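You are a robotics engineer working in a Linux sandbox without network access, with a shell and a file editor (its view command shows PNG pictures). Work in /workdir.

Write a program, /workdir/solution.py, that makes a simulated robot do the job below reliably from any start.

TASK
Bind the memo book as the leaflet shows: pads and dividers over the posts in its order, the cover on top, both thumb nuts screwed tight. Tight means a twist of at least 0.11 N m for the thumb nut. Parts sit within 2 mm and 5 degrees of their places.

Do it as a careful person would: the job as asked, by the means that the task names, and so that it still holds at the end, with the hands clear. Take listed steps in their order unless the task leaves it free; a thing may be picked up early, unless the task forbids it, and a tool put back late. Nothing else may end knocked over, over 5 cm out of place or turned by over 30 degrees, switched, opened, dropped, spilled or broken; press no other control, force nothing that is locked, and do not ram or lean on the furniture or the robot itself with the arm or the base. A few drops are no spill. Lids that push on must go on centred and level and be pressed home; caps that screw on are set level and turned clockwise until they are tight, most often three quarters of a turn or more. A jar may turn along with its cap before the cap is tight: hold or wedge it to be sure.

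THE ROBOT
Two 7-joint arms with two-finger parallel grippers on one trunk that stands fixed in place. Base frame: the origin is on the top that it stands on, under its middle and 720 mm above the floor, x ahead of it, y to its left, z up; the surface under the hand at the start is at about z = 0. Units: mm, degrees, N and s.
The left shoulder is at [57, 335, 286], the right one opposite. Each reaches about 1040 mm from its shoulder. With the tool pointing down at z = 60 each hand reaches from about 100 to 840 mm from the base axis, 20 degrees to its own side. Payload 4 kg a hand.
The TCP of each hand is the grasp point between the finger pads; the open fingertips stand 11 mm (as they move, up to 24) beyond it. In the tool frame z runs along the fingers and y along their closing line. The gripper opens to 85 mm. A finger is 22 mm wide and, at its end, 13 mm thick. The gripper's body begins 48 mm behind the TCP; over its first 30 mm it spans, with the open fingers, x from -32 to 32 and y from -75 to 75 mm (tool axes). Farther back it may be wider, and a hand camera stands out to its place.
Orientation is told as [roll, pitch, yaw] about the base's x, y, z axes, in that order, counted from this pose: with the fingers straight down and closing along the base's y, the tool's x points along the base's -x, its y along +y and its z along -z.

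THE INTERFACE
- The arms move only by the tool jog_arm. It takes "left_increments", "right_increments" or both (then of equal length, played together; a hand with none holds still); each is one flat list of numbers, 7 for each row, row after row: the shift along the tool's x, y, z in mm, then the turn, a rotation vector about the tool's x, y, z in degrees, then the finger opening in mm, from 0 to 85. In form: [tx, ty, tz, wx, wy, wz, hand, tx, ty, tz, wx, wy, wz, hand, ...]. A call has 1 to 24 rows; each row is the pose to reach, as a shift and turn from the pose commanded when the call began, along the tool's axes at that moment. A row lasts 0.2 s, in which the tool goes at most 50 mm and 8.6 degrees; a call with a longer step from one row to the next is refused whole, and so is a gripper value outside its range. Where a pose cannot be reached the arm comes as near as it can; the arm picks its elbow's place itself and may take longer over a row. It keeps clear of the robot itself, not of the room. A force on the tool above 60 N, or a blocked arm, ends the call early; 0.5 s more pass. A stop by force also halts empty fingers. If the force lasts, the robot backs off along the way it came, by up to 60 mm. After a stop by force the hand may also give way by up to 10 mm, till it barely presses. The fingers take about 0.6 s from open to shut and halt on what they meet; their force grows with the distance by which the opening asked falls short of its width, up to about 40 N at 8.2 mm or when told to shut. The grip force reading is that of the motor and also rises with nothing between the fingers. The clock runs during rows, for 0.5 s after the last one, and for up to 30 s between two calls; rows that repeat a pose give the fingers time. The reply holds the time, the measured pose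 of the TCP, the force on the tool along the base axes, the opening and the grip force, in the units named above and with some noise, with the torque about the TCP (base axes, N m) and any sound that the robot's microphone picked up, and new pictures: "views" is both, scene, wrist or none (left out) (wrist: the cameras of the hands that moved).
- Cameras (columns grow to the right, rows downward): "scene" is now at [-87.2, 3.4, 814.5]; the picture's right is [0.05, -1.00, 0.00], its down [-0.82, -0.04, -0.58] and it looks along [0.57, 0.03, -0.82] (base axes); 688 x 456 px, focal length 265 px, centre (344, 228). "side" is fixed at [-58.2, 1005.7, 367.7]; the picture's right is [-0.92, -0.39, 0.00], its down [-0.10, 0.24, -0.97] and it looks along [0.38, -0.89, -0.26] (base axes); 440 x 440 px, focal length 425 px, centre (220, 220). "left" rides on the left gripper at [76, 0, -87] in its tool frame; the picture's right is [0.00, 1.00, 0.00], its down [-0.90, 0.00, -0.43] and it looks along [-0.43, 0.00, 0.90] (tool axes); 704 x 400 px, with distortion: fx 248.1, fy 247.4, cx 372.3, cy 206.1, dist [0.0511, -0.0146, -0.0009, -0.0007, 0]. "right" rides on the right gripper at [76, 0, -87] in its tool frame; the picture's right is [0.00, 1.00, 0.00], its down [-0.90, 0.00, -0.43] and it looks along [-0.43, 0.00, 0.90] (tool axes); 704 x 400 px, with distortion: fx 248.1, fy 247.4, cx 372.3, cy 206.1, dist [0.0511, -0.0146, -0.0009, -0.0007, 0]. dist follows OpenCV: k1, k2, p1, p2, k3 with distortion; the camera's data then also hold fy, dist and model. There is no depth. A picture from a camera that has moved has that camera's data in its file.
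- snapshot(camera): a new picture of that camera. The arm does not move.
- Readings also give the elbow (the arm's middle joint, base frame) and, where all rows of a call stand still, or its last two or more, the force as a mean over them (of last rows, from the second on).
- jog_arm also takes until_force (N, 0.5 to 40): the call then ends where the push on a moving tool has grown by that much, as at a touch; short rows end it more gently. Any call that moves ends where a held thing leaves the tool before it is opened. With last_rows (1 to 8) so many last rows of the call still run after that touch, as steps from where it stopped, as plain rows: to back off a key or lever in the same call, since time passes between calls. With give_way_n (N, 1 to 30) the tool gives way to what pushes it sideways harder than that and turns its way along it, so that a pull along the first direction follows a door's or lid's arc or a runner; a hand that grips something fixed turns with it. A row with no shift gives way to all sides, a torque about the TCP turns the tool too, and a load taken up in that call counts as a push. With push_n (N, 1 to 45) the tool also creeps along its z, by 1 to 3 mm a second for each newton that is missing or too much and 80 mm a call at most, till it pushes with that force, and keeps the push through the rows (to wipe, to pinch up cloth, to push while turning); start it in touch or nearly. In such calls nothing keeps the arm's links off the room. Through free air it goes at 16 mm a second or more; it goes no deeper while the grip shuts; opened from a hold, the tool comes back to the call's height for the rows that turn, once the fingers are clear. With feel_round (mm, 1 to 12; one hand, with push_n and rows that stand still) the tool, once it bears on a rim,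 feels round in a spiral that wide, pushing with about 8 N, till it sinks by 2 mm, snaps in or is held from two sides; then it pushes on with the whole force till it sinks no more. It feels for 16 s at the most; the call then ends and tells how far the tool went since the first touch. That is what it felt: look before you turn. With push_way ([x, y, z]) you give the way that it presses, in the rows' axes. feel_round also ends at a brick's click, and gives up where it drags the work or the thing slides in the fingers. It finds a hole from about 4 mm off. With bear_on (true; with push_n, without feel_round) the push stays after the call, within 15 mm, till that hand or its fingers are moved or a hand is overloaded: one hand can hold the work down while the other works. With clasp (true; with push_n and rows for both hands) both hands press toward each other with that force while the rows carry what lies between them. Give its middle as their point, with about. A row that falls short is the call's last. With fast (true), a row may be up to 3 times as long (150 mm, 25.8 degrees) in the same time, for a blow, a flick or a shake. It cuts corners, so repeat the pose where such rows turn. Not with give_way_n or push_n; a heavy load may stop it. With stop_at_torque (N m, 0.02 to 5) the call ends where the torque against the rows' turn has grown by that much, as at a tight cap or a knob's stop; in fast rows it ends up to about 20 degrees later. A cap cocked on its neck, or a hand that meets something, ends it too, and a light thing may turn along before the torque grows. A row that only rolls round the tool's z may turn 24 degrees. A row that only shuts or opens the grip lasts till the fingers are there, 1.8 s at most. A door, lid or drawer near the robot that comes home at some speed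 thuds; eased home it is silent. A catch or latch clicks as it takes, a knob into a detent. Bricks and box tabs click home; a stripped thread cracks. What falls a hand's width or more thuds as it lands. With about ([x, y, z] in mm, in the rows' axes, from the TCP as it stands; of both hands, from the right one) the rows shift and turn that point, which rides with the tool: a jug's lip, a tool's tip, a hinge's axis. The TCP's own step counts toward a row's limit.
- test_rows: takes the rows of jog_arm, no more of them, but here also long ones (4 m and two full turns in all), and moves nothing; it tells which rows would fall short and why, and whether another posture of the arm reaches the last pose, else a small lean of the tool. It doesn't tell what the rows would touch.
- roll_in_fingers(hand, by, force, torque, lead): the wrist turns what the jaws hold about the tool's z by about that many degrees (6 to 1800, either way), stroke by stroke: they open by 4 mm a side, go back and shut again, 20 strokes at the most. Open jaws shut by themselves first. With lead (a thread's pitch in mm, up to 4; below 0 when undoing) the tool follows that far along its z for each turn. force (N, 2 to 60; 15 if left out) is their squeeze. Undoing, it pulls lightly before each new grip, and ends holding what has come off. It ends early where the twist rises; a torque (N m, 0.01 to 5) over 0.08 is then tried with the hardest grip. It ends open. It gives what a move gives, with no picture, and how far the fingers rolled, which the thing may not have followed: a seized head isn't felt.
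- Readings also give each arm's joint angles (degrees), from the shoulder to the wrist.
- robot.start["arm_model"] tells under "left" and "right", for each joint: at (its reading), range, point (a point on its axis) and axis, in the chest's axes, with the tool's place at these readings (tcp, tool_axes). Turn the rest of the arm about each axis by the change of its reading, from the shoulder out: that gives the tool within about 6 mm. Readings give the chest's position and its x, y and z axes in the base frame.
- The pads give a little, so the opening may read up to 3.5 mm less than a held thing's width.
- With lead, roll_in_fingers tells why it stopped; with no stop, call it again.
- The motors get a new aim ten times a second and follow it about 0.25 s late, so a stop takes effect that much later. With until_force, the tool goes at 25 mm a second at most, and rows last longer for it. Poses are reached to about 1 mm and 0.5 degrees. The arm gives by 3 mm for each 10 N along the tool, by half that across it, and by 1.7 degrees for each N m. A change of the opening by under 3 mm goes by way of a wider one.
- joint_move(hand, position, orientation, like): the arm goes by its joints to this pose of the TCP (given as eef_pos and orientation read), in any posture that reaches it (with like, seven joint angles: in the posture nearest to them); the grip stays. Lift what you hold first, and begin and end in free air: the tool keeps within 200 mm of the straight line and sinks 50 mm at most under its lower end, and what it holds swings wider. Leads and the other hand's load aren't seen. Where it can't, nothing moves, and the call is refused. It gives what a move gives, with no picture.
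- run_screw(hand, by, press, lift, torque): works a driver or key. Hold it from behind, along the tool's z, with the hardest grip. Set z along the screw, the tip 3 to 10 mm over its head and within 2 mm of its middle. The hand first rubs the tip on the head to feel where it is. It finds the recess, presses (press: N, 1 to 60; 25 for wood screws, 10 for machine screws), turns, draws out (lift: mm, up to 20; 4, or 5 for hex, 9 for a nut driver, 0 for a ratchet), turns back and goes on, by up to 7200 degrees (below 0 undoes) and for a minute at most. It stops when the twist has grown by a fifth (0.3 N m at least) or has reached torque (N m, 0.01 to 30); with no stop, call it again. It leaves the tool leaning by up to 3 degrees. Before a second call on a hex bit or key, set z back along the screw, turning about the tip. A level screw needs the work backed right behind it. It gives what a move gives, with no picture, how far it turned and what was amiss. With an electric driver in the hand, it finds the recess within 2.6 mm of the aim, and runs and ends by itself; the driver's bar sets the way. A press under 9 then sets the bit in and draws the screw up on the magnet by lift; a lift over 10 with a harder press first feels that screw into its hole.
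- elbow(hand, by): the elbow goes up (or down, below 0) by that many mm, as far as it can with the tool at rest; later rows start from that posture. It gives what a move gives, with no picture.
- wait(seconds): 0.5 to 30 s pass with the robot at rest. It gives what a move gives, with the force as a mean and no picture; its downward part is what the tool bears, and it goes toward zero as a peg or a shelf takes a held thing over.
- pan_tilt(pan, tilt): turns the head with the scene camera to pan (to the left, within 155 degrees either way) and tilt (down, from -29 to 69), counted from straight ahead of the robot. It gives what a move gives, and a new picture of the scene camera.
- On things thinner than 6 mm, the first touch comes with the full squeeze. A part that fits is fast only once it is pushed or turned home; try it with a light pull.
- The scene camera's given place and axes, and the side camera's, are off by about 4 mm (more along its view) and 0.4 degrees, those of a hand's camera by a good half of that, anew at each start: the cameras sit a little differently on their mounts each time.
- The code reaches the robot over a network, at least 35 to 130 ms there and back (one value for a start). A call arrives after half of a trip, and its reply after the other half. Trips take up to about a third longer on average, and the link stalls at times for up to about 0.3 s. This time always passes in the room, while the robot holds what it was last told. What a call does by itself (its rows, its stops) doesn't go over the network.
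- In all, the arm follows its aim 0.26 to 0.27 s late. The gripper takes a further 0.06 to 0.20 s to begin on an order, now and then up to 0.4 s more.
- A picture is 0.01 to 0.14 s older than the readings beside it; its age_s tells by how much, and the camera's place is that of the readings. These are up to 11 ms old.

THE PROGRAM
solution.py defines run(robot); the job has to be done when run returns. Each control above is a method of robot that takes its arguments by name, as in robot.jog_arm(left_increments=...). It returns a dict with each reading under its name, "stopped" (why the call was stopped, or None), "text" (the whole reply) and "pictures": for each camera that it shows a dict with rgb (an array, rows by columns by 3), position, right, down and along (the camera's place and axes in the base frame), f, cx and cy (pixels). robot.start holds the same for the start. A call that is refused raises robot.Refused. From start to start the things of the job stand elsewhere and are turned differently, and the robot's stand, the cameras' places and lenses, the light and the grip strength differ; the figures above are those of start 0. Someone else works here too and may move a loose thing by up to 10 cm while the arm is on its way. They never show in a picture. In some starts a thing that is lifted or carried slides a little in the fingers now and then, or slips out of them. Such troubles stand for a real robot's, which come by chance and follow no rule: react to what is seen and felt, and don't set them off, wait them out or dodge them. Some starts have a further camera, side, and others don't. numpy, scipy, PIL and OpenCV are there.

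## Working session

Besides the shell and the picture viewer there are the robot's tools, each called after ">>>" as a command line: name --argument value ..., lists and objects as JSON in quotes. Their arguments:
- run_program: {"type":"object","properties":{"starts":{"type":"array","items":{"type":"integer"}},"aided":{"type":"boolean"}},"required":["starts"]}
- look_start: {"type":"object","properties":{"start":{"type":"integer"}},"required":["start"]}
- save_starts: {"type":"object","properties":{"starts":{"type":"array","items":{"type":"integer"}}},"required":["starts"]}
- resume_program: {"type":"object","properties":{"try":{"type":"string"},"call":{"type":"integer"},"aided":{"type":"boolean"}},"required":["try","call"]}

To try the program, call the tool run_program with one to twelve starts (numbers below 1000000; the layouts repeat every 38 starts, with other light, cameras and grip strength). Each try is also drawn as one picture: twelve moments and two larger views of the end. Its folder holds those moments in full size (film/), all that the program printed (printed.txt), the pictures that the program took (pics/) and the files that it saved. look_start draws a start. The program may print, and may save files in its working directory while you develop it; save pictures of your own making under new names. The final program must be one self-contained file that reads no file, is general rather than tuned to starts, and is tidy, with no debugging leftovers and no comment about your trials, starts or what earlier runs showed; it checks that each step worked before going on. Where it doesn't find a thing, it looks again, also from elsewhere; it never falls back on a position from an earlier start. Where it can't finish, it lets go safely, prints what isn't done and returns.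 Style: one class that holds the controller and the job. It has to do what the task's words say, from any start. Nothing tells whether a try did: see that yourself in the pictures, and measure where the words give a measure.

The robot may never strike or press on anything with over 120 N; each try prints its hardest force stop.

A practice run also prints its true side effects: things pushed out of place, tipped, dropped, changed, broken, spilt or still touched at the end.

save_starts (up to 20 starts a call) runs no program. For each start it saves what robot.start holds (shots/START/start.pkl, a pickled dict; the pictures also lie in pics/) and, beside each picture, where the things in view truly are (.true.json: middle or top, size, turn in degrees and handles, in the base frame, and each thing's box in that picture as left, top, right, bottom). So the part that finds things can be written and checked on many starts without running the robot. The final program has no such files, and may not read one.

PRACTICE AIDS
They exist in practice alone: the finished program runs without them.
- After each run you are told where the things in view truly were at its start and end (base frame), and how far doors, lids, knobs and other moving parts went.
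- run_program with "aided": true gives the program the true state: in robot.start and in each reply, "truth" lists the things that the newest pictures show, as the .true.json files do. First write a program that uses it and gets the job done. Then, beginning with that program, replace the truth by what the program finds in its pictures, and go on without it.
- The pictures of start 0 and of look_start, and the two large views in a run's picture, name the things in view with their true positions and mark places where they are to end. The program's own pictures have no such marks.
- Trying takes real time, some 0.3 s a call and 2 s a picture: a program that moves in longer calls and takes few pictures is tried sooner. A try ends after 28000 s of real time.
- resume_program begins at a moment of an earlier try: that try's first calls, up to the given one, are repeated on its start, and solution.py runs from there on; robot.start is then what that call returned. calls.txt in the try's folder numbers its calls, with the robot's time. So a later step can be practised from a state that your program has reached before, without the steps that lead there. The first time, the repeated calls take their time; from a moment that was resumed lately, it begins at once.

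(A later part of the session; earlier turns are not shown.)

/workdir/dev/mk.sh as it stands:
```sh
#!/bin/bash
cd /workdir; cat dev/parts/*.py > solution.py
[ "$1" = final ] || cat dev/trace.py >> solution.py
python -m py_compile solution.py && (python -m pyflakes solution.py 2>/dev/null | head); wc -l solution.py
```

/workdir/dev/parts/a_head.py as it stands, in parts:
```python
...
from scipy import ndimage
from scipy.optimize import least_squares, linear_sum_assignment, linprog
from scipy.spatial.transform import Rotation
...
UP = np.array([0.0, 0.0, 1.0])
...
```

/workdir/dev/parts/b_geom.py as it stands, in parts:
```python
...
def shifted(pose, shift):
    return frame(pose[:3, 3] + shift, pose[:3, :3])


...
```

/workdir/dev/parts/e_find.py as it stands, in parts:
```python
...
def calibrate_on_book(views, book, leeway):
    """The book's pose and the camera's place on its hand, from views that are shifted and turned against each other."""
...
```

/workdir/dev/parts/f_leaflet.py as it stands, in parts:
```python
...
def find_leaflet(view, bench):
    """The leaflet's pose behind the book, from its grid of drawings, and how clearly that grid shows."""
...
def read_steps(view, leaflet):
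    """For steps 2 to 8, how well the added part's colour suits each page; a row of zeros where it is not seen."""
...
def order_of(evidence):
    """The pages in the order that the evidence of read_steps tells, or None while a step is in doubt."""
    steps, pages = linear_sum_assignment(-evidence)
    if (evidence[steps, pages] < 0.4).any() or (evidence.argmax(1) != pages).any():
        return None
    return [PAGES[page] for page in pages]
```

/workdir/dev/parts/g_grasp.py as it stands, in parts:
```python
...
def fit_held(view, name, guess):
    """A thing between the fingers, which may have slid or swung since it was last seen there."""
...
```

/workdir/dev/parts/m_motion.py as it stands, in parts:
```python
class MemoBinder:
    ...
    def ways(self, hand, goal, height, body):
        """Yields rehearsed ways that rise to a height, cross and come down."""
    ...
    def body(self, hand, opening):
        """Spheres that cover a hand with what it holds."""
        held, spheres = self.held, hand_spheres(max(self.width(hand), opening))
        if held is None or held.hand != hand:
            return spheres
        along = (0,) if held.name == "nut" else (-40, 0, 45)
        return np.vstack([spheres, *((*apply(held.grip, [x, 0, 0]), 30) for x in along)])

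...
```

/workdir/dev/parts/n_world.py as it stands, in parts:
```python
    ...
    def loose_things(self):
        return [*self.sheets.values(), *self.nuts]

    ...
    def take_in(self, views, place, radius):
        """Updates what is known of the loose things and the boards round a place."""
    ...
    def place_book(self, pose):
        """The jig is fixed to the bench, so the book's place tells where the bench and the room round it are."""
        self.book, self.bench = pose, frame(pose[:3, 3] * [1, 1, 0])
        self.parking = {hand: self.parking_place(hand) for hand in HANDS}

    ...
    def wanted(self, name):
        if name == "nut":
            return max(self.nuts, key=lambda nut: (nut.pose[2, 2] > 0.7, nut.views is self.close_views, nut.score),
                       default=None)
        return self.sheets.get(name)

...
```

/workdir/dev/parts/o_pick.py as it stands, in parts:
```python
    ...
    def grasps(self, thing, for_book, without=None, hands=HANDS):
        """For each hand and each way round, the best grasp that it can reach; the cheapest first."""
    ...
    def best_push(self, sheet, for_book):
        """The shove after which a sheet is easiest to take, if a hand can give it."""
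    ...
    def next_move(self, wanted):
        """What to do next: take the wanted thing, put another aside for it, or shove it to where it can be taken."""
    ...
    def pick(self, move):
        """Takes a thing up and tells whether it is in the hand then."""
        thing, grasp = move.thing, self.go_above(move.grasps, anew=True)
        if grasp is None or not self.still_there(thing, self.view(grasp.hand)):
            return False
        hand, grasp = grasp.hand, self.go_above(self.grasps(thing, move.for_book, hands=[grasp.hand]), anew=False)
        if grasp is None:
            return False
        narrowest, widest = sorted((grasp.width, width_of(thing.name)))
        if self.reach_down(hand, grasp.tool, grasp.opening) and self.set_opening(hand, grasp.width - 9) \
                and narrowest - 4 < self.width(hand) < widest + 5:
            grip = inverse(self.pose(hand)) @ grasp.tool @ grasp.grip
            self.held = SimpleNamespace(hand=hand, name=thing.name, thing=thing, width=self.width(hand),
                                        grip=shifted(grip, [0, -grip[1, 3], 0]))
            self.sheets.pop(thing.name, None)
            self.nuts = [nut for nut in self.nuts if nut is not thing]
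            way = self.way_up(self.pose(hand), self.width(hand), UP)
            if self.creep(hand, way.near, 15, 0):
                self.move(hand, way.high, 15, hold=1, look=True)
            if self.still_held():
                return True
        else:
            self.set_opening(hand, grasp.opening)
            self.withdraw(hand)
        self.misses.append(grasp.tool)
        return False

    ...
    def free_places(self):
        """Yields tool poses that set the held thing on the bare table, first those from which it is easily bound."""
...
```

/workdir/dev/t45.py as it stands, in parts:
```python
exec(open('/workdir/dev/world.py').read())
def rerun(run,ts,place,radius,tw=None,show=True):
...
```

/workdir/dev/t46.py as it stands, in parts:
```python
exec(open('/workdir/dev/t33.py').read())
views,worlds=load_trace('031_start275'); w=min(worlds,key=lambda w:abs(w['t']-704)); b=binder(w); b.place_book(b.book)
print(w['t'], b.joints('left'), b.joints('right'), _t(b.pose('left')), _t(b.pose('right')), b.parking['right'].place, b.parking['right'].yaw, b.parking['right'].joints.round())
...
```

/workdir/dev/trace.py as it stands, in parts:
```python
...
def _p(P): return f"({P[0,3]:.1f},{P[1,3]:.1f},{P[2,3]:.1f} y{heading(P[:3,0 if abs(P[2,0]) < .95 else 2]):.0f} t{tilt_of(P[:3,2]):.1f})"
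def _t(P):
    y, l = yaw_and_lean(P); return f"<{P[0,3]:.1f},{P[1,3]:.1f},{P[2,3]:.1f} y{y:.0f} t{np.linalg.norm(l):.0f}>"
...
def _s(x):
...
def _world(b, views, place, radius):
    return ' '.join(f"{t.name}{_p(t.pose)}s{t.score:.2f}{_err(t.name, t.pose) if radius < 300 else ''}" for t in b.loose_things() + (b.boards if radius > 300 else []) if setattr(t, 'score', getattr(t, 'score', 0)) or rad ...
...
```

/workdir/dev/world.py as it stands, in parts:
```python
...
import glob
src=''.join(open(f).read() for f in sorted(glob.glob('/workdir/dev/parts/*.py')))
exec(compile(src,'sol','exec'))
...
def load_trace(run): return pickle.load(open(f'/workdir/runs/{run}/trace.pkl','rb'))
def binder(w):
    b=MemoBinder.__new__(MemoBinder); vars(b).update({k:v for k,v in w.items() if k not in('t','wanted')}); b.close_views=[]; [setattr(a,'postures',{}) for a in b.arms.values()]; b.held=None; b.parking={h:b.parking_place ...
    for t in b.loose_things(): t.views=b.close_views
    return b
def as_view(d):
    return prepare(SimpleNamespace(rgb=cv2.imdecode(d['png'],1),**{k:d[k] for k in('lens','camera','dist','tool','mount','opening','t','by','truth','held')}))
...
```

```bash
cd /workdir; export OMP_NUM_THREADS=1 OPENBLAS_NUM_THREADS=1; sed -i 's/import least_squares, linear/import linear/' dev/parts/a_head.py; cat dev/t45.py | head -40; ls runs | tail -20; cat > dev/t47.py <<'E'
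import sys
exec(open('/workdir/dev/world.py').read().replace('/workdir/dev/parts/',sys.argv[1]+'/'))
for run in ('031_start275','031_start268'):
    views,worlds=load_trace(run)
    for w in worlds[::6]:
        b=binder(w); b.place_book(b.book); th=b.wanted(w['wanted']); m=b.next_move(th); print(w['t'],_s(m))
        if m.grasps:
            g=m.grasps[0]; b.held=SimpleNamespace(hand=g.hand,name=m.thing.name,thing=m.thing,width=g.width,grip=g.grip)
            print([_t(t) for t in itertools.islice(b.free_places(),3)]); print([len(p) for p in itertools.islice(b.ways(g.hand,shifted(g.tool,UP*80),100,b.body(g.hand,60)),3)]); b.held=None
        if th.name!='nut' and w is worlds[0]: print(_s(b.best_push(th,True)))
    print(collections.Counter(v['by'] for v in views) if 0 else '')
    look=[v for v in views if v['by']=='look_at']
    vs=[as_view(v) for v in look[:4]]; f=calibrate_on_book(vs,look[0]['book'],(9,9,0,0,0,3)); print(_p(f.book),f.mount[:3,3].round(2),round(f.score,3))
    b=binder(worlds[0]); b.place_book(b.book); v=as_view(look[4]); l=find_leaflet(v,b.bench); print(_p(l.pose),round(l.score,3),order_of(read_steps(v,l.pose)))
    first=[as_view(v) for v in look if v['t']<worlds[0]['t']]; b.sheets,b.nuts,b.boards={},[],[]; b.take_in(first[5:8]+first[-3:],b.bench[:3,3],480); print(_world(b,None,None,480) if 0 else [_s(t) for t in b.loose_things()+b.boards])
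    for d in [v for v in views if v['by']=='still_held' and v['held']][::5]:
        v=as_view(d); f=fit_held(v,d['held'][0],v.tool@d['held'][1]); print(d['held'][0],_p(f.pose),round(f.score,3))
E
(python dev/t47.py /workdir/dev/parts > /tmp/new.txt 2>&1 &); time python dev/t47.py /workdir/dev/parts_before_wrap > /tmp/old.txt 2>&1; sleep 8; diff /tmp/old.txt /tmp/new.txt && echo same; cut -c1-170 /tmp/new.txt | head -30; wc -l /tmp/new.txt
```

```text
exec(open('/workdir/dev/world.py').read())
def rerun(run,ts,place,radius,tw=None,show=True):
    views,worlds=load_trace(run); w=min(worlds,key=lambda w:abs(w['t']-(tw or ts[0]))); b=binder(w); b.place_book(b.book)
    for s in b.sheets.values(): s.fits={material_of(s.name):SimpleNamespace(name=s.name,pose=s.pose,score=s.score)}; s.views=None
    ds=[d for d in views if ts[0]<=d['t']<=ts[1]]; vs=[as_view(d) for d in ds]; _truth['now']=ds[-1]['truth']
    t0=time.time(); b.take_in(vs,np.array(place,float),radius)
    if show: print(run,[round(d['t']) for d in ds],f'{time.time()-t0:.1f}s',[_s(t)+_err(t.name,t.pose) for t in b.loose_things() if t.views is vs])
    return b,vs
if __name__=='__main__':
    rerun('028_start246',(733,736.1),(125,-109,19),160,717.7)
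    rerun('028_start246',(750,753.5),(125,-109,19),160,717.7)
    rerun('028_start246',(805,807.5),(125,-109,0),220,717.7)
    rerun('028_start265',(699,703.5),(290,180,8),220,660)
027_start219
027_start220
028_start231
028_start233
028_start236
028_start241
028_start242
028_start246
028_start248
028_start265
029_start236
030_start265
031_start266
031_start267
031_start268
031_start270
031_start272
031_start273
031_start275
031_start276
same
129.6 move[pink(446.0,340.7,17.9 y10 t15.8) s0.77 book=True ['l0.3', 'l4.1', 'r14.8'] grasp[l<446.9,345.3,34.4 y-169 t16> c0.3 u-0 p-0 r-0 o69 b4.7]]
['<189.9,-139.8,21.2 y-158 t0>', '<169.9,-99.8,21.2 y-158 t0>', '<169.9,-79.8,21.2 y-158 t0>']
[13, 18, 15]
push[l<372.8,328.3,42.9 y-170 t0> c2.9 by[34.  6.  0.] to(475.5,346.1,15.1 y7 t14.3)]
303.8 move[orange(261.7,304.8,19.5 y-100 t0.9) s0.88 book=True ['r1.1', 'l7.8', 'l7.9', 'r8.2'] grasp[r<261.2,302.1,34.8 y-100 t10> c1.1 u3 p10 r0 o69 b6.6]]
['<167.6,60.0,21.3 y-176 t10>', '<167.6,40.0,21.3 y-176 t10>', '<167.6,20.0,21.3 y-176 t10>']
[12, 15]
475.2 move[green(218.2,394.9,16.4 y35 t10.9) s0.91 book=True ['l2.1'] grasp[l<223.5,401.3,32.1 y-146 t29> c2.1 u6 p-20 r0 o69 b10.5]]
['<434.9,417.4,22.3 y151 t20>', '<474.9,397.4,22.3 y151 t20>', '<454.9,417.4,22.3 y151 t20>']
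[9, 9, 11]
619.6 move[purple(264.8,-310.2,19.2 y-90 t0.1) s0.94 book=True ['l1.0', 'l2.1', 'r6.5', 'r6.7'] grasp[l<264.8,-307.4,34.9 y90 t10> c1.0 u-3 p10 r-0 o69 b6.6]]
['<208.1,-137.4,21.3 y121 t10>', '<228.1,-157.4,21.3 y121 t10>', '<208.1,-157.4,21.3 y121 t10>']
[]
765.4 move[purple(266.4,-299.3,19.1 y-90 t0.3) s0.96 book=True ['l1.0', 'l1.7', 'r5.7', 'r5.9'] grasp[l<266.3,-283.3,35.0 y90 t0> c1.0 u-16 p-0 r0 o69 b2.9]]
['<189.6,-15.8,19.7 y-90 t0>', '<169.6,-15.8,19.7 y-90 t0>', '<189.6,4.2,19.7 y-90 t0>']
[]
880.6 move[purple(266.4,-299.2,19.2 y-90 t0.7) s0.96 book=True ['l1.0', 'l1.7', 'r5.7', 'r5.9'] grasp[l<266.3,-283.2,35.0 y90 t0> c1.0 u-16 p-0 r-0 o69 b2.9]]
['<189.6,-15.8,19.7 y-90 t0>', '<169.6,-15.8,19.7 y-90 t0>', '<189.6,4.2,19.7 y-90 t0>']
[]
1010.7 move[purple(266.5,-299.2,19.0 y-90 t0.3) s0.96 book=True ['l1.0', 'l1.7', 'r5.7', 'r5.9'] grasp[l<266.4,-283.2,35.0 y90 t0> c1.0 u-16 p0 r-0 o69 b2.9]]
['<189.6,-15.8,19.7 y-90 t0>', '<169.6,-15.8,19.7 y-90 t0>', '<189.6,4.2,19.7 y-90 t0>']
[]
1135.4 move[purple(266.4,-299.2,18.9 y-90 t0.1) s0.97 book=True ['l1.0', 'l1.7', 'r5.7', 'r5.9'] grasp[l<266.3,-283.2,35.0 y90 t0> c1.0 u-16 p-0 r0 o69 b2.9]]
['<189.6,-15.8,19.7 y-90 t0>', '<169.6,-15.8,19.7 y-90 t0>', '<189.6,4.2,19.7 y-90 t0>']
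[]

(289.9,-19.8,8.0 y-90 t0.0) [ 73.81   0.59 -86.33] 0.851
(489.4,-19.8,0.0 y-0 t0.0) 0.723 None
['pink(446.1,340.9,18.1 y10 t15.9) s0.86', 'green(218.6,394.9,12.2 y37 t9.9) s0.70', 'yellow(476.1,-374.8,21.4 y36 t3.6) s0.91', 'blue(254.1,-282.6,22.3 y121 t4.0) s0.87'
pink (445.9,338.9,92.6 y11 t17.5) 0.849
55 /tmp/new.txt
real	2m37.761s
user	2m31.171s
sys	0m1.925s
```

```bash
cd /workdir; dev/mk.sh
```

```text
2429 solution.py
```

>>> run_program --starts '[275,277,278,281,283,288,297,298]' --aided true

```text
start 275: the program ran to its end; ended at 1336 s after 523 calls; force stops 0; side effects: none; picture: runs/032_start275/film.png
truly, at the start (base frame, mm): punched note pad middle [447.0, 341.0, 18.0], turned 11.0 degrees; tab divider middle [260.0, 298.0, 19.0], turned -100.0 degrees; punched note pad middle [476.0, -373.0, 23.0], turned 37.0 degrees; tab divider middle [439.0, -317.0, 19.0], turned -91.0 degrees; punched note pad middle [218.0, 394.0, 16.0], turned 35.0 degrees; tab divider middle [265.0, -316.0, 19.0], turned -90.0 degrees; punched note pad middle [253.0, -283.0, 24.0], turned 121.0 degrees; front cover middle [215.0, 225.0, 15.0], turned -177.0 degrees; thumb nut middle [411.0, -121.0, 8.0], turned -86.0 degrees; thumb nut middle [381.0, 115.0, 8.0], turned -116.0 degrees; page rest middle [395.0, -311.0, 9.0], turned -90.0 degrees; page rest middle [304.0, 296.0, 9.0], turned -100.0 degrees; nut board middle [400.0, -20.0, 8.0], turned -90.0 degrees; leaflet middle [607.0, -20.0, 118.0], turned -90.0 degrees; back cover middle [290.0, -20.0, 31.0], turned -90.0 degrees; pen end knob middle [300.0, 525.0, 19.0], turned -90.0 degrees
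truly, at the end (base frame, mm): punched note pad middle [290.0, -20.0, 12.0], turned -89.0 degrees; tab divider middle [289.0, -25.0, 17.0], turned -90.0 degrees; punched note pad middle [290.0, -19.0, 22.0], turned -90.0 degrees; tab divider middle [290.0, -27.0, 27.0], turned -89.0 degrees; punched note pad middle [290.0, -20.0, 32.0], turned -89.0 degrees; tab divider middle [290.0, -26.0, 37.0], turned -89.0 degrees; punched note pad middle [290.0, -19.0, 42.0], turned -89.0 degrees; front cover middle [290.0, -19.0, 47.0], turned -89.0 degrees; thumb nut middle [308.0, -59.0, 56.0], turned -125.0 degrees; thumb nut middle [307.0, 21.0, 56.0], turned 53.0 degrees; page rest middle [395.0, -311.0, 9.0], turned -90.0 degrees; page rest middle [304.0, 296.0, 9.0], turned -100.0 degrees; pen end knob middle [300.0, 525.0, 19.0], turned -90.0 degrees; beehive bead middle [250.0, 525.0, 22.0], turned -90.0 degrees; round bead middle [350.0, 575.0, 19.0], turned -90.0 degrees; bead board middle [300.0, 550.0, 10.0], turned -90.0 degrees
The book is bound in the leaflet's order, and both nuts took 0.16 N m.

start 277: the program ran to its end; ended at 1250 s after 473 calls; force stops 0; side effects: none; picture: runs/032_start277/film.png
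truly, at the start (base frame, mm): punched note pad middle [303.0, 292.0, 14.0], turned 42.0 degrees; tab divider middle [260.0, 396.0, 19.0], turned -94.0 degrees; punched note pad middle [313.0, -44.0, 6.0], turned 165.0 degrees; tab divider middle [334.0, -274.0, 19.0], turned -103.0 degrees; punched note pad middle [161.0, 227.0, 4.0], turned -63.0 degrees; tab divider middle [164.0, -234.0, 19.0], turned -103.0 degrees; punched note pad middle [255.0, -352.0, 14.0], turned -71.0 degrees; front cover middle [244.0, 481.0, 17.0], turned 128.0 degrees; thumb nut middle [457.0, 53.0, 8.0], turned 99.0 degrees; thumb nut middle [217.0, -8.0, 8.0], turned -103.0 degrees; leaflet middle [607.0, 80.0, 118.0], turned -90.0 degrees; page rest middle [303.0, 400.0, 9.0], turned -94.0 degrees; page rest middle [293.0, -257.0, 9.0], turned -103.0 degrees; nut board middle [400.0, 80.0, 8.0], turned -90.0 degrees; bead pattern card middle [584.0, 690.0, 128.0], turned -90.0 degrees; back cover middle [290.0, 80.0, 31.0], turned -90.0 degrees
truly, at the end (base frame, mm): punched note pad middle [290.0, 80.0, 12.0], turned -90.0 degrees; tab divider middle [289.0, 72.0, 17.0], turned -89.0 degrees; punched note pad middle [290.0, 79.0, 22.0], turned -89.0 degrees; tab divider middle [290.0, 72.0, 27.0], turned -89.0 degrees; punched note pad middle [290.0, 80.0, 32.0], turned -89.0 degrees; tab divider middle [290.0, 73.0, 37.0], turned -89.0 degrees; punched note pad middle [290.0, 79.0, 42.0], turned -89.0 degrees; front cover middle [290.0, 80.0, 47.0], turned -89.0 degrees; thumb nut middle [308.0, 120.0, 56.0], turned -133.0 degrees; thumb nut middle [308.0, 40.0, 56.0], turned -71.0 degrees; page rest middle [303.0, 400.0, 9.0], turned -94.0 degrees; page rest middle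 [293.0, -257.0, 9.0], turned -103.0 degrees; pen end knob middle [300.0, 625.0, 19.0], turned -90.0 degrees; beehive bead middle [250.0, 625.0, 22.0], turned -90.0 degrees; bead board middle [300.0, 650.0, 10.0], turned -90.0 degrees; bead pattern card middle [584.0, 690.0, 128.0], turned -90.0 degrees
The book is bound in the leaflet's order, and both nuts took 0.16 N m.

start 278: the program ran to its end; ended at 1237 s after 471 calls; force stops 0; side effects: none; picture: runs/032_start278/film.png
truly, at the start (base frame, mm): punched note pad middle [245.0, 539.0, 24.0], turned -148.0 degrees; tab divider middle [232.0, 544.0, 19.0], turned -105.0 degrees; punched note pad middle [267.0, -63.0, 22.0], turned -145.0 degrees; tab divider middle [401.0, -167.0, 19.0], turned -103.0 degrees; punched note pad middle [330.0, 317.0, 4.0], turned -58.0 degrees; tab divider middle [231.0, -129.0, 19.0], turned -103.0 degrees; punched note pad middle [535.0, -207.0, 9.0], turned 120.0 degrees; front cover middle [481.0, 497.0, 11.0], turned 115.0 degrees; thumb nut middle [139.0, 163.0, 8.0], turned 88.0 degrees; thumb nut middle [397.0, 39.0, 8.0], turned 68.0 degrees; nut board middle [400.0, 180.0, 8.0], turned -90.0 degrees; back cover middle [290.0, 180.0, 31.0], turned -90.0 degrees; leaflet middle [597.0, 173.0, 118.0], turned -90.0 degrees; bead pattern card middle [584.0, 790.0, 128.0], turned -90.0 degrees; page rest middle [360.0, -151.0, 9.0], turned -103.0 degrees; page rest middle [276.0, 540.0, 9.0], turned -104.0 degrees
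truly, at the end (base frame, mm): punched note pad middle [291.0, 179.0, 12.0], turned -90.0 degrees; tab divider middle [290.0, 173.0, 17.0], turned -91.0 degrees; punched note pad middle [290.0, 179.0, 22.0], turned -90.0 degrees; tab divider middle [291.0, 173.0, 27.0], turned -90.0 degrees; punched note pad middle [290.0, 179.0, 32.0], turned -90.0 degrees; tab divider middle [291.0, 173.0, 37.0], turned -90.0 degrees; punched note pad middle [290.0, 179.0, 42.0], turned -90.0 degrees; front cover middle [290.0, 179.0, 47.0], turned -90.0 degrees; thumb nut middle [308.0, 220.0, 56.0], turned 102.0 degrees; thumb nut middle [308.0, 140.0, 56.0], turned 59.0 degrees; page rest middle [276.0, 540.0, 9.0], turned -104.0 degrees; beehive bead middle [250.0, 725.0, 22.0], turned -90.0 degrees; pen end knob middle [300.0, 725.0, 19.0], turned -90.0 degrees; page rest middle [360.0, -151.0, 9.0], turned -103.0 degrees; bead board middle [300.0, 750.0, 10.0], turned -90.0 degrees; round bead middle [250.0, 775.0, 19.0], turned -90.0 degrees
The book is bound in the leaflet's order, and both nuts took 0.16 N m.

start 281: the program ran to its end; ended at 1358 s after 539 calls; force stops 0; side effects: none; picture: runs/032_start281/film.png
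truly, at the start (base frame, mm): punched note pad middle [412.0, 169.0, 4.0], turned -146.0 degrees; tab divider middle [355.0, 349.0, 19.0], turned -82.0 degrees; punched note pad middle [265.0, -366.0, 16.0], turned 17.0 degrees; tab divider middle [368.0, -318.0, 19.0], turned -105.0 degrees; punched note pad middle [271.0, 310.0, 20.0], turned 98.0 degrees; tab divider middle [200.0, -273.0, 19.0], turned -105.0 degrees; punched note pad middle [385.0, -201.0, 15.0], turned -129.0 degrees; front cover middle [288.0, 436.0, 12.0], turned -179.0 degrees; thumb nut middle [209.0, 62.0, 8.0], turned 107.0 degrees; thumb nut middle [139.0, -29.0, 8.0], turned 66.0 degrees; page rest middle [397.0, 361.0, 9.0], turned -82.0 degrees; nut board middle [400.0, 30.0, 8.0], turned -90.0 degrees; leaflet middle [607.0, 30.0, 118.0], turned -90.0 degrees; back cover middle [290.0, 30.0, 31.0], turned -90.0 degrees; page rest middle [328.0, -301.0, 9.0], turned -105.0 degrees
truly, at the end (base frame, mm): punched note pad middle [290.0, 30.0, 12.0], turned -90.0 degrees; tab divider middle [289.0, 24.0, 17.0], turned -90.0 degrees; punched note pad middle [290.0, 30.0, 22.0], turned -89.0 degrees; tab divider middle [289.0, 24.0, 27.0], turned -89.0 degrees; punched note pad middle [290.0, 31.0, 32.0], turned -89.0 degrees; tab divider middle [290.0, 24.0, 37.0], turned -90.0 degrees; punched note pad middle [289.0, 30.0, 42.0], turned -89.0 degrees; front cover middle [290.0, 31.0, 47.0], turned -89.0 degrees; thumb nut middle [308.0, -10.0, 56.0], turned -159.0 degrees; thumb nut middle [307.0, 70.0, 56.0], turned -31.0 degrees; page rest middle [328.0, -301.0, 9.0], turned -105.0 degrees; page rest middle [397.0, 361.0, 9.0], turned -82.0 degrees; pen end knob middle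 [300.0, 575.0, 19.0], turned -90.0 degrees; round bead middle [350.0, 625.0, 19.0], turned -90.0 degrees; bead board middle [300.0, 600.0, 10.0], turned -90.0 degrees; bead pattern card middle [583.0, 640.0, 128.0], turned -90.0 degrees
The book is bound in the leaflet's order, and both nuts took 0.16 N m.

start 283: the program ran to its end; ended at 1617 s after 555 calls; force stops 0; side effects: none; picture: runs/032_start283/film.png
truly, at the start (base frame, mm): punched note pad middle [313.0, 7.0, 24.0], turned -162.0 degrees; tab divider middle [269.0, 2.0, 19.0], turned -70.0 degrees; punched note pad middle [113.0, -650.0, 23.0], turned 39.0 degrees; tab divider middle [319.0, -638.0, 19.0], turned -85.0 degrees; punched note pad middle [167.0, -208.0, 4.0], turned 22.0 degrees; tab divider middle [146.0, -654.0, 19.0], turned -85.0 degrees; punched note pad middle [371.0, -695.0, 21.0], turned 61.0 degrees; front cover middle [404.0, -221.0, 8.0], turned -133.0 degrees; thumb nut middle [346.0, -422.0, 8.0], turned -82.0 degrees; thumb nut middle [192.0, -311.0, 8.0], turned -4.0 degrees; page rest middle [307.0, 24.0, 9.0], turned -70.0 degrees; nut board middle [407.0, -313.0, 8.0], turned -89.0 degrees; pen end knob middle [300.0, 225.0, 19.0], turned -90.0 degrees; page rest middle [275.0, -636.0, 9.0], turned -85.0 degrees; back cover middle [290.0, -320.0, 31.0], turned -90.0 degrees; beehive bead middle [250.0, 225.0, 22.0], turned -90.0 degrees
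truly, at the end (base frame, mm): punched note pad middle [290.0, -319.0, 12.0], turned -90.0 degrees; tab divider middle [290.0, -326.0, 17.0], turned -89.0 degrees; punched note pad middle [289.0, -319.0, 22.0], turned -90.0 degrees; tab divider middle [291.0, -326.0, 27.0], turned -90.0 degrees; punched note pad middle [290.0, -319.0, 32.0], turned -90.0 degrees; tab divider middle [290.0, -326.0, 37.0], turned -90.0 degrees; punched note pad middle [289.0, -319.0, 42.0], turned -90.0 degrees; front cover middle [290.0, -319.0, 47.0], turned -89.0 degrees; thumb nut middle [308.0, -360.0, 56.0], turned -20.0 degrees; thumb nut middle [308.0, -280.0, 56.0], turned -68.0 degrees; round bead middle [350.0, 275.0, 19.0], turned -90.0 degrees; spacer bead middle [300.0, 275.0, 16.0], turned -90.0 degrees; pen end knob middle [300.0, 225.0, 19.0], turned -90.0 degrees; bead pattern card middle [584.0, 290.0, 128.0], turned -90.0 degrees; bead board middle [300.0, 250.0, 10.0], turned -90.0 degrees; page rest middle [275.0, -636.0, 9.0], turned -85.0 degrees
The book is bound in the leaflet's order, and both nuts took 0.16 N m.

start 288: the program ran to its end; ended at 1320 s after 514 calls; force stops 0; side effects: none; picture: runs/032_start288/film.png
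truly, at the start (base frame, mm): punched note pad middle [240.0, 235.0, 24.0], turned 97.0 degrees; tab divider middle [236.0, 170.0, 19.0], turned -86.0 degrees; punched note pad middle [179.0, -278.0, 4.0], turned -79.0 degrees; tab divider middle [410.0, -450.0, 19.0], turned -97.0 degrees; punched note pad middle [104.0, 74.0, 13.0], turned 102.0 degrees; tab divider middle [238.0, -429.0, 19.0], turned -97.0 degrees; punched note pad middle [296.0, -446.0, 23.0], turned -64.0 degrees; front cover middle [291.0, 98.0, 16.0], turned 121.0 degrees; thumb nut middle [129.0, -130.0, 8.0], turned 100.0 degrees; thumb nut middle [398.0, -68.0, 8.0], turned -71.0 degrees; leaflet middle [557.0, -120.0, 118.0], turned -90.0 degrees; page rest middle [368.0, -439.0, 9.0], turned -97.0 degrees; nut board middle [350.0, -120.0, 8.0], turned -90.0 degrees; back cover middle [240.0, -120.0, 31.0], turned -90.0 degrees; page rest middle [279.0, 179.0, 9.0], turned -86.0 degrees
truly, at the end (base frame, mm): punched note pad middle [240.0, -120.0, 12.0], turned -90.0 degrees; tab divider middle [240.0, -127.0, 17.0], turned -90.0 degrees; punched note pad middle [240.0, -119.0, 22.0], turned -89.0 degrees; tab divider middle [240.0, -126.0, 27.0], turned -89.0 degrees; punched note pad middle [240.0, -120.0, 32.0], turned -89.0 degrees; tab divider middle [240.0, -126.0, 37.0], turned -90.0 degrees; punched note pad middle [240.0, -120.0, 42.0], turned -89.0 degrees; front cover middle [240.0, -119.0, 47.0], turned -89.0 degrees; thumb nut middle [258.0, -159.0, 56.0], turned -125.0 degrees; thumb nut middle [258.0, -79.0, 56.0], turned -24.0 degrees; page rest middle [368.0, -439.0, 9.0], turned -97.0 degrees; page rest middle [279.0, 179.0, 9.0], turned -86.0 degrees;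 pen end knob middle [250.0, 425.0, 19.0], turned -90.0 degrees; bead pattern card middle [534.0, 490.0, 128.0], turned -90.0 degrees; round bead middle [300.0, 475.0, 19.0], turned -90.0 degrees; bead board middle [250.0, 450.0, 10.0], turned -90.0 degrees
The book is bound in the leaflet's order, and both nuts took 0.16 N m.

start 297: the program ran to its end; ended at 1392 s after 547 calls; force stops 0; side effects: none; picture: runs/032_start297/film.png
truly, at the start (base frame, mm): punched note pad middle [530.0, 220.0, 21.0], turned -175.0 degrees; tab divider middle [351.0, 176.0, 19.0], turned -92.0 degrees; punched note pad middle [313.0, -483.0, 23.0], turned 8.0 degrees; tab divider middle [366.0, -452.0, 19.0], turned -88.0 degrees; punched note pad middle [175.0, 173.0, 7.0], turned 135.0 degrees; tab divider middle [192.0, -460.0, 19.0], turned -88.0 degrees; punched note pad middle [512.0, -483.0, 17.0], turned 38.0 degrees; front cover middle [307.0, 72.0, 11.0], turned 125.0 degrees; thumb nut middle [298.0, -226.0, 10.0], turned 180.0 degrees; thumb nut middle [201.0, -194.0, 8.0], turned 120.0 degrees; leaflet middle [590.0, -119.0, 118.0], turned -89.0 degrees; nut board middle [400.0, -120.0, 8.0], turned -90.0 degrees; page rest middle [395.0, 181.0, 9.0], turned -92.0 degrees; back cover middle [290.0, -120.0, 31.0], turned -90.0 degrees; page rest middle [322.0, -448.0, 9.0], turned -88.0 degrees
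truly, at the end (base frame, mm): punched note pad middle [291.0, -119.0, 12.0], turned -90.0 degrees; tab divider middle [290.0, -126.0, 17.0], turned -89.0 degrees; punched note pad middle [290.0, -119.0, 22.0], turned -89.0 degrees; tab divider middle [290.0, -126.0, 27.0], turned -89.0 degrees; punched note pad middle [290.0, -120.0, 32.0], turned -89.0 degrees; tab divider middle [290.0, -126.0, 37.0], turned -89.0 degrees; punched note pad middle [290.0, -119.0, 42.0], turned -89.0 degrees; front cover middle [290.0, -119.0, 47.0], turned -89.0 degrees; thumb nut middle [309.0, -159.0, 56.0], turned -97.0 degrees; thumb nut middle [308.0, -79.0, 56.0], turned 70.0 degrees; page rest middle [322.0, -448.0, 9.0], turned -88.0 degrees; page rest middle [395.0, 181.0, 9.0], turned -92.0 degrees; pen end knob middle [300.0, 425.0, 19.0], turned -90.0 degrees; beehive bead middle [250.0, 425.0, 22.0], turned -90.0 degrees; round bead middle [350.0, 475.0, 19.0], turned -90.0 degrees; bead board middle [300.0, 450.0, 10.0], turned -90.0 degrees
The book is bound in the leaflet's order, and both nuts took 0.16 N m.

start 298: the program ran to its end; ended at 1321 s after 494 calls; force stops 0; side effects: none; picture: runs/032_start298/film.png
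truly, at the start (base frame, mm): punched note pad middle [357.0, 367.0, 16.0], turned -65.0 degrees; tab divider middle [278.0, 457.0, 19.0], turned -98.0 degrees; punched note pad middle [-3.0, -179.0, 13.0], turned 171.0 degrees; tab divider middle [261.0, -177.0, 19.0], turned -97.0 degrees; punched note pad middle [401.0, 547.0, 15.0], turned -117.0 degrees; tab divider middle [90.0, -155.0, 19.0], turned -97.0 degrees; punched note pad middle [175.0, -37.0, 4.0], turned -144.0 degrees; front cover middle [539.0, 485.0, 11.0], turned 6.0 degrees; thumb nut middle [37.0, 116.0, 8.0], turned 118.0 degrees; thumb nut middle [149.0, 72.0, 8.0], turned 9.0 degrees; bead pattern card middle [533.0, 740.0, 128.0], turned -90.0 degrees; leaflet middle [534.0, 71.0, 118.0], turned -92.0 degrees; round bead middle [300.0, 725.0, 19.0], turned -90.0 degrees; nut board middle [350.0, 130.0, 8.0], turned -90.0 degrees; bead board middle [250.0, 700.0, 10.0], turned -90.0 degrees; back cover middle [240.0, 130.0, 31.0], turned -90.0 degrees
truly, at the end (base frame, mm): punched note pad middle [239.0, 130.0, 12.0], turned -89.0 degrees; tab divider middle [241.0, 123.0, 17.0], turned -89.0 degrees; punched note pad middle [240.0, 130.0, 22.0], turned -89.0 degrees; tab divider middle [240.0, 124.0, 27.0], turned -89.0 degrees; punched note pad middle [239.0, 130.0, 32.0], turned -89.0 degrees; tab divider middle [240.0, 124.0, 37.0], turned -89.0 degrees; punched note pad middle [240.0, 130.0, 42.0], turned -89.0 degrees; front cover middle [240.0, 130.0, 47.0], turned -89.0 degrees; thumb nut middle [257.0, 170.0, 56.0], turned 131.0 degrees; thumb nut middle [258.0, 90.0, 56.0], turned 106.0 degrees; page rest middle [322.0, 458.0, 9.0], turned -98.0 degrees; beehive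 bead middle [200.0, 675.0, 22.0], turned -90.0 degrees; bead board middle [250.0, 700.0, 10.0], turned -90.0 degrees; page rest middle [219.0, -165.0, 9.0], turned -97.0 degrees; round bead middle [200.0, 725.0, 19.0], turned -90.0 degrees; bead pattern card middle [533.0, 740.0, 128.0], turned -90.0 degrees
truly, parts that move: window handle turns from 0 (shut) to 90 (open) degrees: 0 at the start, 0 to 0 on the way, 0 at the end
The book is bound in the leaflet's order, and both nuts took 0.16 N m.
```

```bash
cd /workdir; for s in 275 277 278 281 283 288 297 298; do echo "== $s"; grep -E "\!|disagree|=pick -> False|=thread -> False|=start_nut -> False|search|sweep|shove|=travel|unwind|set_down$|set_down |Traceback|END|=look_at|ready_for" runs/032_start$s/log.txt | grep -v "rose to the torque" | cut -c1-170 | head -24; done
```

```text
== 275
  77.2  sweep all_found
 144.7   =pick -> False 
 251.2   set_down
 376.1    ! jog_arm stopped in row 14 (right hand): the held thing left the tool; the commanded pose is now the measured one  
 376.1    =travel right <290.0,-21.0,98.9 y90 t1> 89.8 -> False <339.6,-115.4,101.5 y123 t2> F[-0.6 -0.2 -0.2] w45.3 q[ 55.  25.  25. 122. -20.  36. -72.]
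 391.1   =thread -> False 
 391.1   search yellow
 613.5   set_down
1335.4  END bound 8 tight 2 real 2536 cpu 247 pics 108 mem 311
== 277
  27.0  =travel right <223.1,88.7,106.0 y90 t0> -> False <353.9,88.5,107.6 y90 t0> F[0.3 0.3 0. ] w85.1 q[  85.   48.   54.   91.  -43.   63. -110.]
 106.7  sweep all_found
 225.9   set_down
 540.5   =look_at left [ 255.5 -352.3   15. ] 200 (55, -55) 108.5 -> [] 
 646.0   =pick -> False 
1250.0  END bound 8 tight 2 real 2387 cpu 206 pics 90 mem 295
== 278
  18.9  =travel right <227.6,190.2,105.9 y90 t0> -> False <356.7,189.9,106.6 y90 t0> F[ 0.3 -0.8 -0.5] w85.1 q[  84.   58.   55.   69.  -46.   74. -122.]
 100.2  sweep all_found
 218.6   =travel right <475.3,-134.8,173.3 y35 t18> -> False <352.6,4.0,186.5 y35 t0> F[-0.7  0.  -0.5] w85.1 q[ 46.  26.  -4.  97.   2.  58. 165.]
 618.0    unwind right
 629.0     ! joint_move right
 629.0    =unwind -> None <379.1,-300.2,170.5 y-175 t0> F[ 0.2  0.9 -0.5] w55.7 q[ -9.  14. -17. 120.   5.  47.  -6.]
1237.0  END bound 8 tight 2 real 2523 cpu 217 pics 97 mem 451
== 281
  97.5  sweep all_found
 195.6   set_down
 269.3    ! jog_arm stopped in row 4 (left hand): the held thing left the tool; the commanded pose is now the measured one  
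 269.3   =pick -> False 
 269.3   search orange
 319.9    ! jog_arm stopped in row 9 (left hand): the held thing left the tool; the commanded pose is now the measured one  
 319.9    =travel left <290.8,57.7,93.6 y-90 t2> 86.3 -> False <293.0,77.7,93.7 y-90 t2> F[ 0.2 -0.1  0.1] w45.3 q[  54.   26.   10.  121.   -9.   36. -127.]
 339.1   =thread -> False 
 339.1   search orange
 411.8   disagree <285.7,-312.4,124.0 y-11 t0> <265.1,-421.4,123.1 y-11 t0> right hand would fall short: row 24 (row 24: joint 4, 7 at its end (1 is at the shoulder); sho
 411.8   disagree <285.7,-312.4,124.0 y-11 t0> <265.1,-421.4,123.1 y-11 t0> right hand would fall short: row 24 (row 24: joint 4, 7 at its end (1 is at the shoulder); sho
 515.0   set_down
 784.0    ! jog_arm stopped in row 9 (left hand): the held thing left the tool; the commanded pose is now the measured one  
 784.0   =pick -> False 
 784.0   search cover
1358.2  END bound 8 tight 2 real 2617 cpu 230 pics 111 mem 293
== 283
 103.8  sweep all_found
 347.5   =ready_for_book -> False 
 347.5   set_down
 470.5   set_down
 550.6   =ready_for_book -> False 
 550.6   set_down
 638.0   =travel left <176.1,-267.3,106.2 y-158 t0> -> False <282.6,-335.6,121.4 y-120 t0> F[ 0.5 -0.5 -0.3] w85.0 q[  75.   68.   20.   26.  -18.   88. -127.]
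 757.6   =ready_for_book -> False 
 757.6   set_down
 824.4    ! jog_arm stopped in row 7 (left hand): the held thing left the tool; the commanded pose is now the measured one  
 824.4    =travel left <290.5,-310.2,99.5 y-90 t20> 87.8 -> False <173.0,11.5,98.2 y159 t12> F[ 0.3 -0.6  0.4] w44.9 q[ 59.  30.  -9. 114.  -1.  47. -46.]
 824.4   =thread -> False 
 824.4   search purple
1617.0  END bound 8 tight 2 real 3044 cpu 433 pics 107 mem 292
== 288
  99.2  sweep all_found
 266.4   set_down
 482.3   =ready_for_book -> False 
 482.3   set_down
 585.2   set_down
 614.9   disagree <301.0,-367.9,104.4 y83 t30> <192.2,-354.5,103.3 y83 t30> left hand would fall short: row 4, 5 (row 4: the arm would meet the robot's body; short by 3.0
 614.9   disagree <301.0,-367.9,104.4 y83 t30> <192.2,-354.5,103.3 y83 t30> left hand would fall short: row 4, 5 (row 4: the arm would meet the robot's body; short by 4.0
 614.9   disagree <301.0,-367.9,104.4 y83 t30> <192.2,-354.5,103.3 y83 t30> left hand would fall short: row 6, 7 (row 6: the arm would meet the robot's body; short by 34.
 614.9   disagree <301.0,-367.9,104.4 y83 t30> <192.2,-354.5,103.3 y83 t30> left hand would fall short: row 6, 7 (row 6: the arm would meet the robot's body; short by 34.
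 617.3   disagree <301.1,-367.7,104.6 y83 t30> <192.2,-354.5,103.3 y83 t30> left hand would fall short: row 4, 5 (row 4: the arm would meet the robot's body; short by 3.0
 617.3   disagree <301.1,-367.7,104.6 y83 t30> <192.2,-354.5,103.3 y83 t30> left hand would fall short: row 4, 5 (row 4: the arm would meet the robot's body; short by 4.0
 617.3   disagree <301.1,-367.7,104.6 y83 t30> <192.2,-354.5,103.3 y83 t30> left hand would fall short: row 6, 7 (row 6: the arm would meet the robot's body; short by 34.
 617.3   disagree <301.1,-367.7,104.6 y83 t30> <192.2,-354.5,103.3 y83 t30> left hand would fall short: row 6, 7 (row 6: the arm would meet the robot's body; short by 34.
 617.3   =travel left <192.2,-354.5,103.3 y83 t30> -> False <301.1,-367.7,104.6 y83 t30> F[ 0.3 -0.3 -0.2] w84.9 q[ 57.  54. -16.  68.  -6.  33.  38.]
 617.3   =look_at left [ 238.5 -422.7   19.4] 200 (55, -55) 82.9 -> [] 
 626.4   =travel right <182.0,-435.0,117.0 y83 t18> -> False <291.1,-449.7,116.7 y83 t18> F[ 0.  -0.3 -0.7] w85.2 q[-15.  23.  38. 130. -34.  51. -18.]
1319.7  END bound 8 tight 2 real 2491 cpu 266 pics 104 mem 383
== 297
 108.9  sweep all_found
 168.1    ! jog_arm stopped in row 13 (left hand): the held thing left the tool; the commanded pose is now the measured one  
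 168.1    =travel left <289.9,-115.8,98.9 y-90 t0> 96.7 -> False <290.5,-115.6,100.5 y-90 t1> F[0.2 0.2 0. ] w45.6 q[  80.   41.   28.   92.  -23.   54. -132.]
 189.7   =thread -> False 
 189.7   search pink
 556.8   =ready_for_book -> False 
 556.8   set_down
 612.4    ! jog_arm stopped in row 5 (left hand): the held thing left the tool; the commanded pose is now the measured one  
 612.4    =travel left <290.4,-120.4,98.8 y90 t10> 87.2 -> False <277.2,-244.9,98.4 y133 t9> F[ 0.7  1.  -0.6] w45.7 q[ 67.  47.  -8.  76.  14.  50. -33.]
 612.4   =thread -> False 
 612.4   search purple
1029.4   =travel left <242.8,-232.6,112.1 y-91 t0> -> False <351.6,-233.7,111.7 y-90 t0> F[0.4 0.  0.5] w85.3 q[  85.   64.   63.   58.  -54.   83. -125.]
1059.9   =ready_for_book -> False 
1059.9   set_down
1391.8  END bound 8 tight 2 real 2528 cpu 248 pics 108 mem 293
== 298
  40.2  =travel left <351.1,430.2,249.8 y0 t0> -> False <462.7,191.4,402.5 y0 t0> F[ 0.4  0.1 -0.5] w85.0 q[ 13.  16.  -9.  70.   2.  94. 159.]
  94.5  sweep all_found
 319.2    =travel right <240.0,116.7,94.9 y-89 t20> 90.2 -> False <-17.3,-175.8,98.4 y172 t28> F[-0.7 -0.5  0. ] w56.1 q[ 160.   27.   29.  134.    2.   46. -141.]
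 319.2    set_down
 333.1   =thread -> False 
 671.3   =pick -> False 
 706.8   =ready_for_book -> False 
 706.8   set_down
1321.0  END bound 8 tight 2 real 2559 cpu 252 pics 94 mem 293grep: warning: stray \ before !
grep: warning: stray \ before !
grep: warning: stray \ before !
grep: warning: stray \ before !
grep: warning: stray \ before !
grep: warning: stray \ before !
grep: warning: stray \ before !
grep: warning: stray \ before !
```

```bash
cd /workdir; awk '$1>=125 && $1<=146' runs/032_start275/log.txt | cut -c1-200; echo; awk '$1>=625 && $1<=647' runs/032_start277/log.txt | cut -c1-200; echo; awk '$1>=650 && $1<=672' runs/032_start298/log.txt | cut -c1-200; echo; awk '$1>=300 && $1<=320' runs/032_start298/log.txt | cut -c1-200
```

```text
 129.1     fit pink(446.2,341.4,17.7 y11 t17.8) s0.93  err[-0.8  0.4 -0.3]y-0t1
 129.1    =still_there pink(446.7,341.5,18.5 y11 t15.8) s0.92 view -> True  err[-0.3  0.5  0.5]y-0t-1
 140.6    =creep left <447.6,346.1,34.3 y-169 t16> 3.5 10 -> True <446.8,346.8,33.6 y-168 t16> F[ 0.6 -0.2 -0.8] w69.3
 141.7    =reach_down left <447.6,346.1,34.3 y-169 t16> 69.0 -> False <447.9,345.7,36.0 y-168 t15> F[-0.1  0.9  0.2] w69.3
 142.8    =set_opening left 69.0 -> True <447.6,345.8,35.5 y-168 t16> F[ 0.2 -0.2 -0.3] w69.3
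 144.7   =pick -> False 
 144.7   next move[pink(446.7,341.5,18.5 y11 t15.8) s0.92 book=True ['l0.4', 'l4.7', 'r14.7'] grasp[l<435.8,343.9,35.5 y-169 t16> c0.4 u-12 p0 r0 o69 b4.7]] 4.1s

 625.7   =take_in 2items [328.4 239.5   0.3] 160 -> None cover(327.5,238.2,1.7 y127 t0.2)s0.92 err[ 0.5  0.2 -0.3]y0t0
 625.7   next move[cover(327.5,238.2,1.7 y127 t0.2) s0.92 book=True ['l1.3', 'l1.8', 'r1.8', 'r2.1'] grasp[l<329.5,235.6,20.1 y127 t10> c1.3 u-3 p-10 r0 o71 b3.0]] 1.0s
 625.7   pick move[cover(327.5,238.2,1.7 y127 t0.2) s0.92 book=True ['l1.3', 'l1.8', 'r1.8', 'r2.1'] grasp[l<329.5,235.6,20.1 y127 t10> c1.3 u-3 p-10 r0 o71 b3.0]]
 629.6     fit cover(327.5,238.5,1.3 y127 t1.0) s0.90  err[ 0.5  0.5 -0.7]y0t1
 629.6    =still_there cover(327.5,238.2,1.7 y127 t0.4) s0.92 view -> True  err[ 0.5  0.2 -0.3]y0t0
 639.8    =creep left <329.5,235.6,20.1 y127 t10> 3.5 10 -> True <329.1,235.0,20.5 y127 t10> F[-2.2 -0.2  1.6] w71.0
 640.9    =reach_down left <329.5,235.6,20.1 y127 t10> 71.0 -> True <329.2,235.5,20.2 y127 t10> F[ 0.9 -1.9  2.6] w71.0
 642.1    =set_opening left 49.0 -> True <332.8,236.2,24.0 y127 t10> F[ 4.1  3.3 12.1] w50.9
 644.2    =set_opening left 71.0 -> True <332.2,236.2,24.8 y127 t10> F[-0.4  0.3  1. ] w71.2
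 646.0   =pick -> False 
 646.0   next move[cover(327.5,238.2,1.7 y127 t0.4) s0.92 book=True ['l1.5', 'r2.0', 'l2.1', 'r2.3'] grasp[l<336.8,226.1,20.1 y127 t10> c1.5 u-15 p-10 r0 o71 b3.0]] 1.5s

 650.0     fit cover(538.6,485.3,11.4 y6 t9.8) s0.89  err[-0.4  0.3  0.4]y-0t-0
 650.0    =still_there cover(538.6,485.3,11.6 y6 t9.4) s0.94 view -> True  err[-0.4  0.3  0.6]y-0t-1
 665.8    =creep left <525.3,483.9,28.7 y-174 t9> 3.5 10 -> True <524.7,483.1,28.6 y-174 t10> F[-0.2  0.5  0.3] w71.3
 666.8    =reach_down left <525.3,483.9,28.7 y-174 t9> 71.0 -> True <525.3,483.7,28.5 y-174 t9> F[0.3 1.2 0.5] w71.3
 668.0    =set_opening left 49.0 -> True <525.1,483.7,29.5 y-174 t9> F[ 0.9 -0.2  0.2] w49.4
 669.4    =set_opening left 71.0 -> True <525.1,483.6,29.5 y-174 t9> F[-0.1 -0.4  0.6] w71.1
 671.3   =pick -> False 
 671.3   next move[cover(538.6,485.3,11.6 y6 t9.4) s0.94 book=True ['l3.3', 'l7.5'] grasp[l<508.2,482.1,31.4 y-174 t19> c3.3 u-33 p-10 r0 o71 b7.6]] 6.6s

 309.0    =creep right <-17.7,-175.7,24.7 y172 t29> 3.5 10 -> True <-16.6,-175.0,23.9 y172 t29> F[0.  0.  0.2] w68.9
 310.0    =reach_down right <-17.7,-175.7,24.7 y172 t29> 69.5 -> True <-18.7,-176.0,25.0 y172 t29> F[-0.2  0.6  0.3] w68.9
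 311.9    =set_opening right 47.5 -> True <-18.9,-175.7,25.2 y172 t28> F[-0.1  0.2  3.4] w56.1
 314.4    =creep right <-18.9,-175.7,57.2 y172 t28> 15 0 -> True <-19.1,-175.2,57.0 y172 t29> F[ 0.1 -0.9 -0.5] w56.1
 315.8    =still_held -> True grip[ 8.9 -0.7 17.8] p19.5 r4.5 fit0.89 err[0.7 1.4 0.9]y0t-0
 315.8   =pick -> True 
 315.8   thread
 319.2    =travel right <240.0,116.7,94.9 y-89 t20> 90.2 -> False <-17.3,-175.8,98.4 y172 t28> F[-0.7 -0.5  0. ] w56.1 q[ 160.   27.   29.  134.    2.   46. -141.]
 319.2    =still_held -> True grip[ 8.9 -0.6 17.9] p19.5 r4.6 fit0.90 err[0.7 0.4 0.8]y0t-1
 319.2    set_down
```

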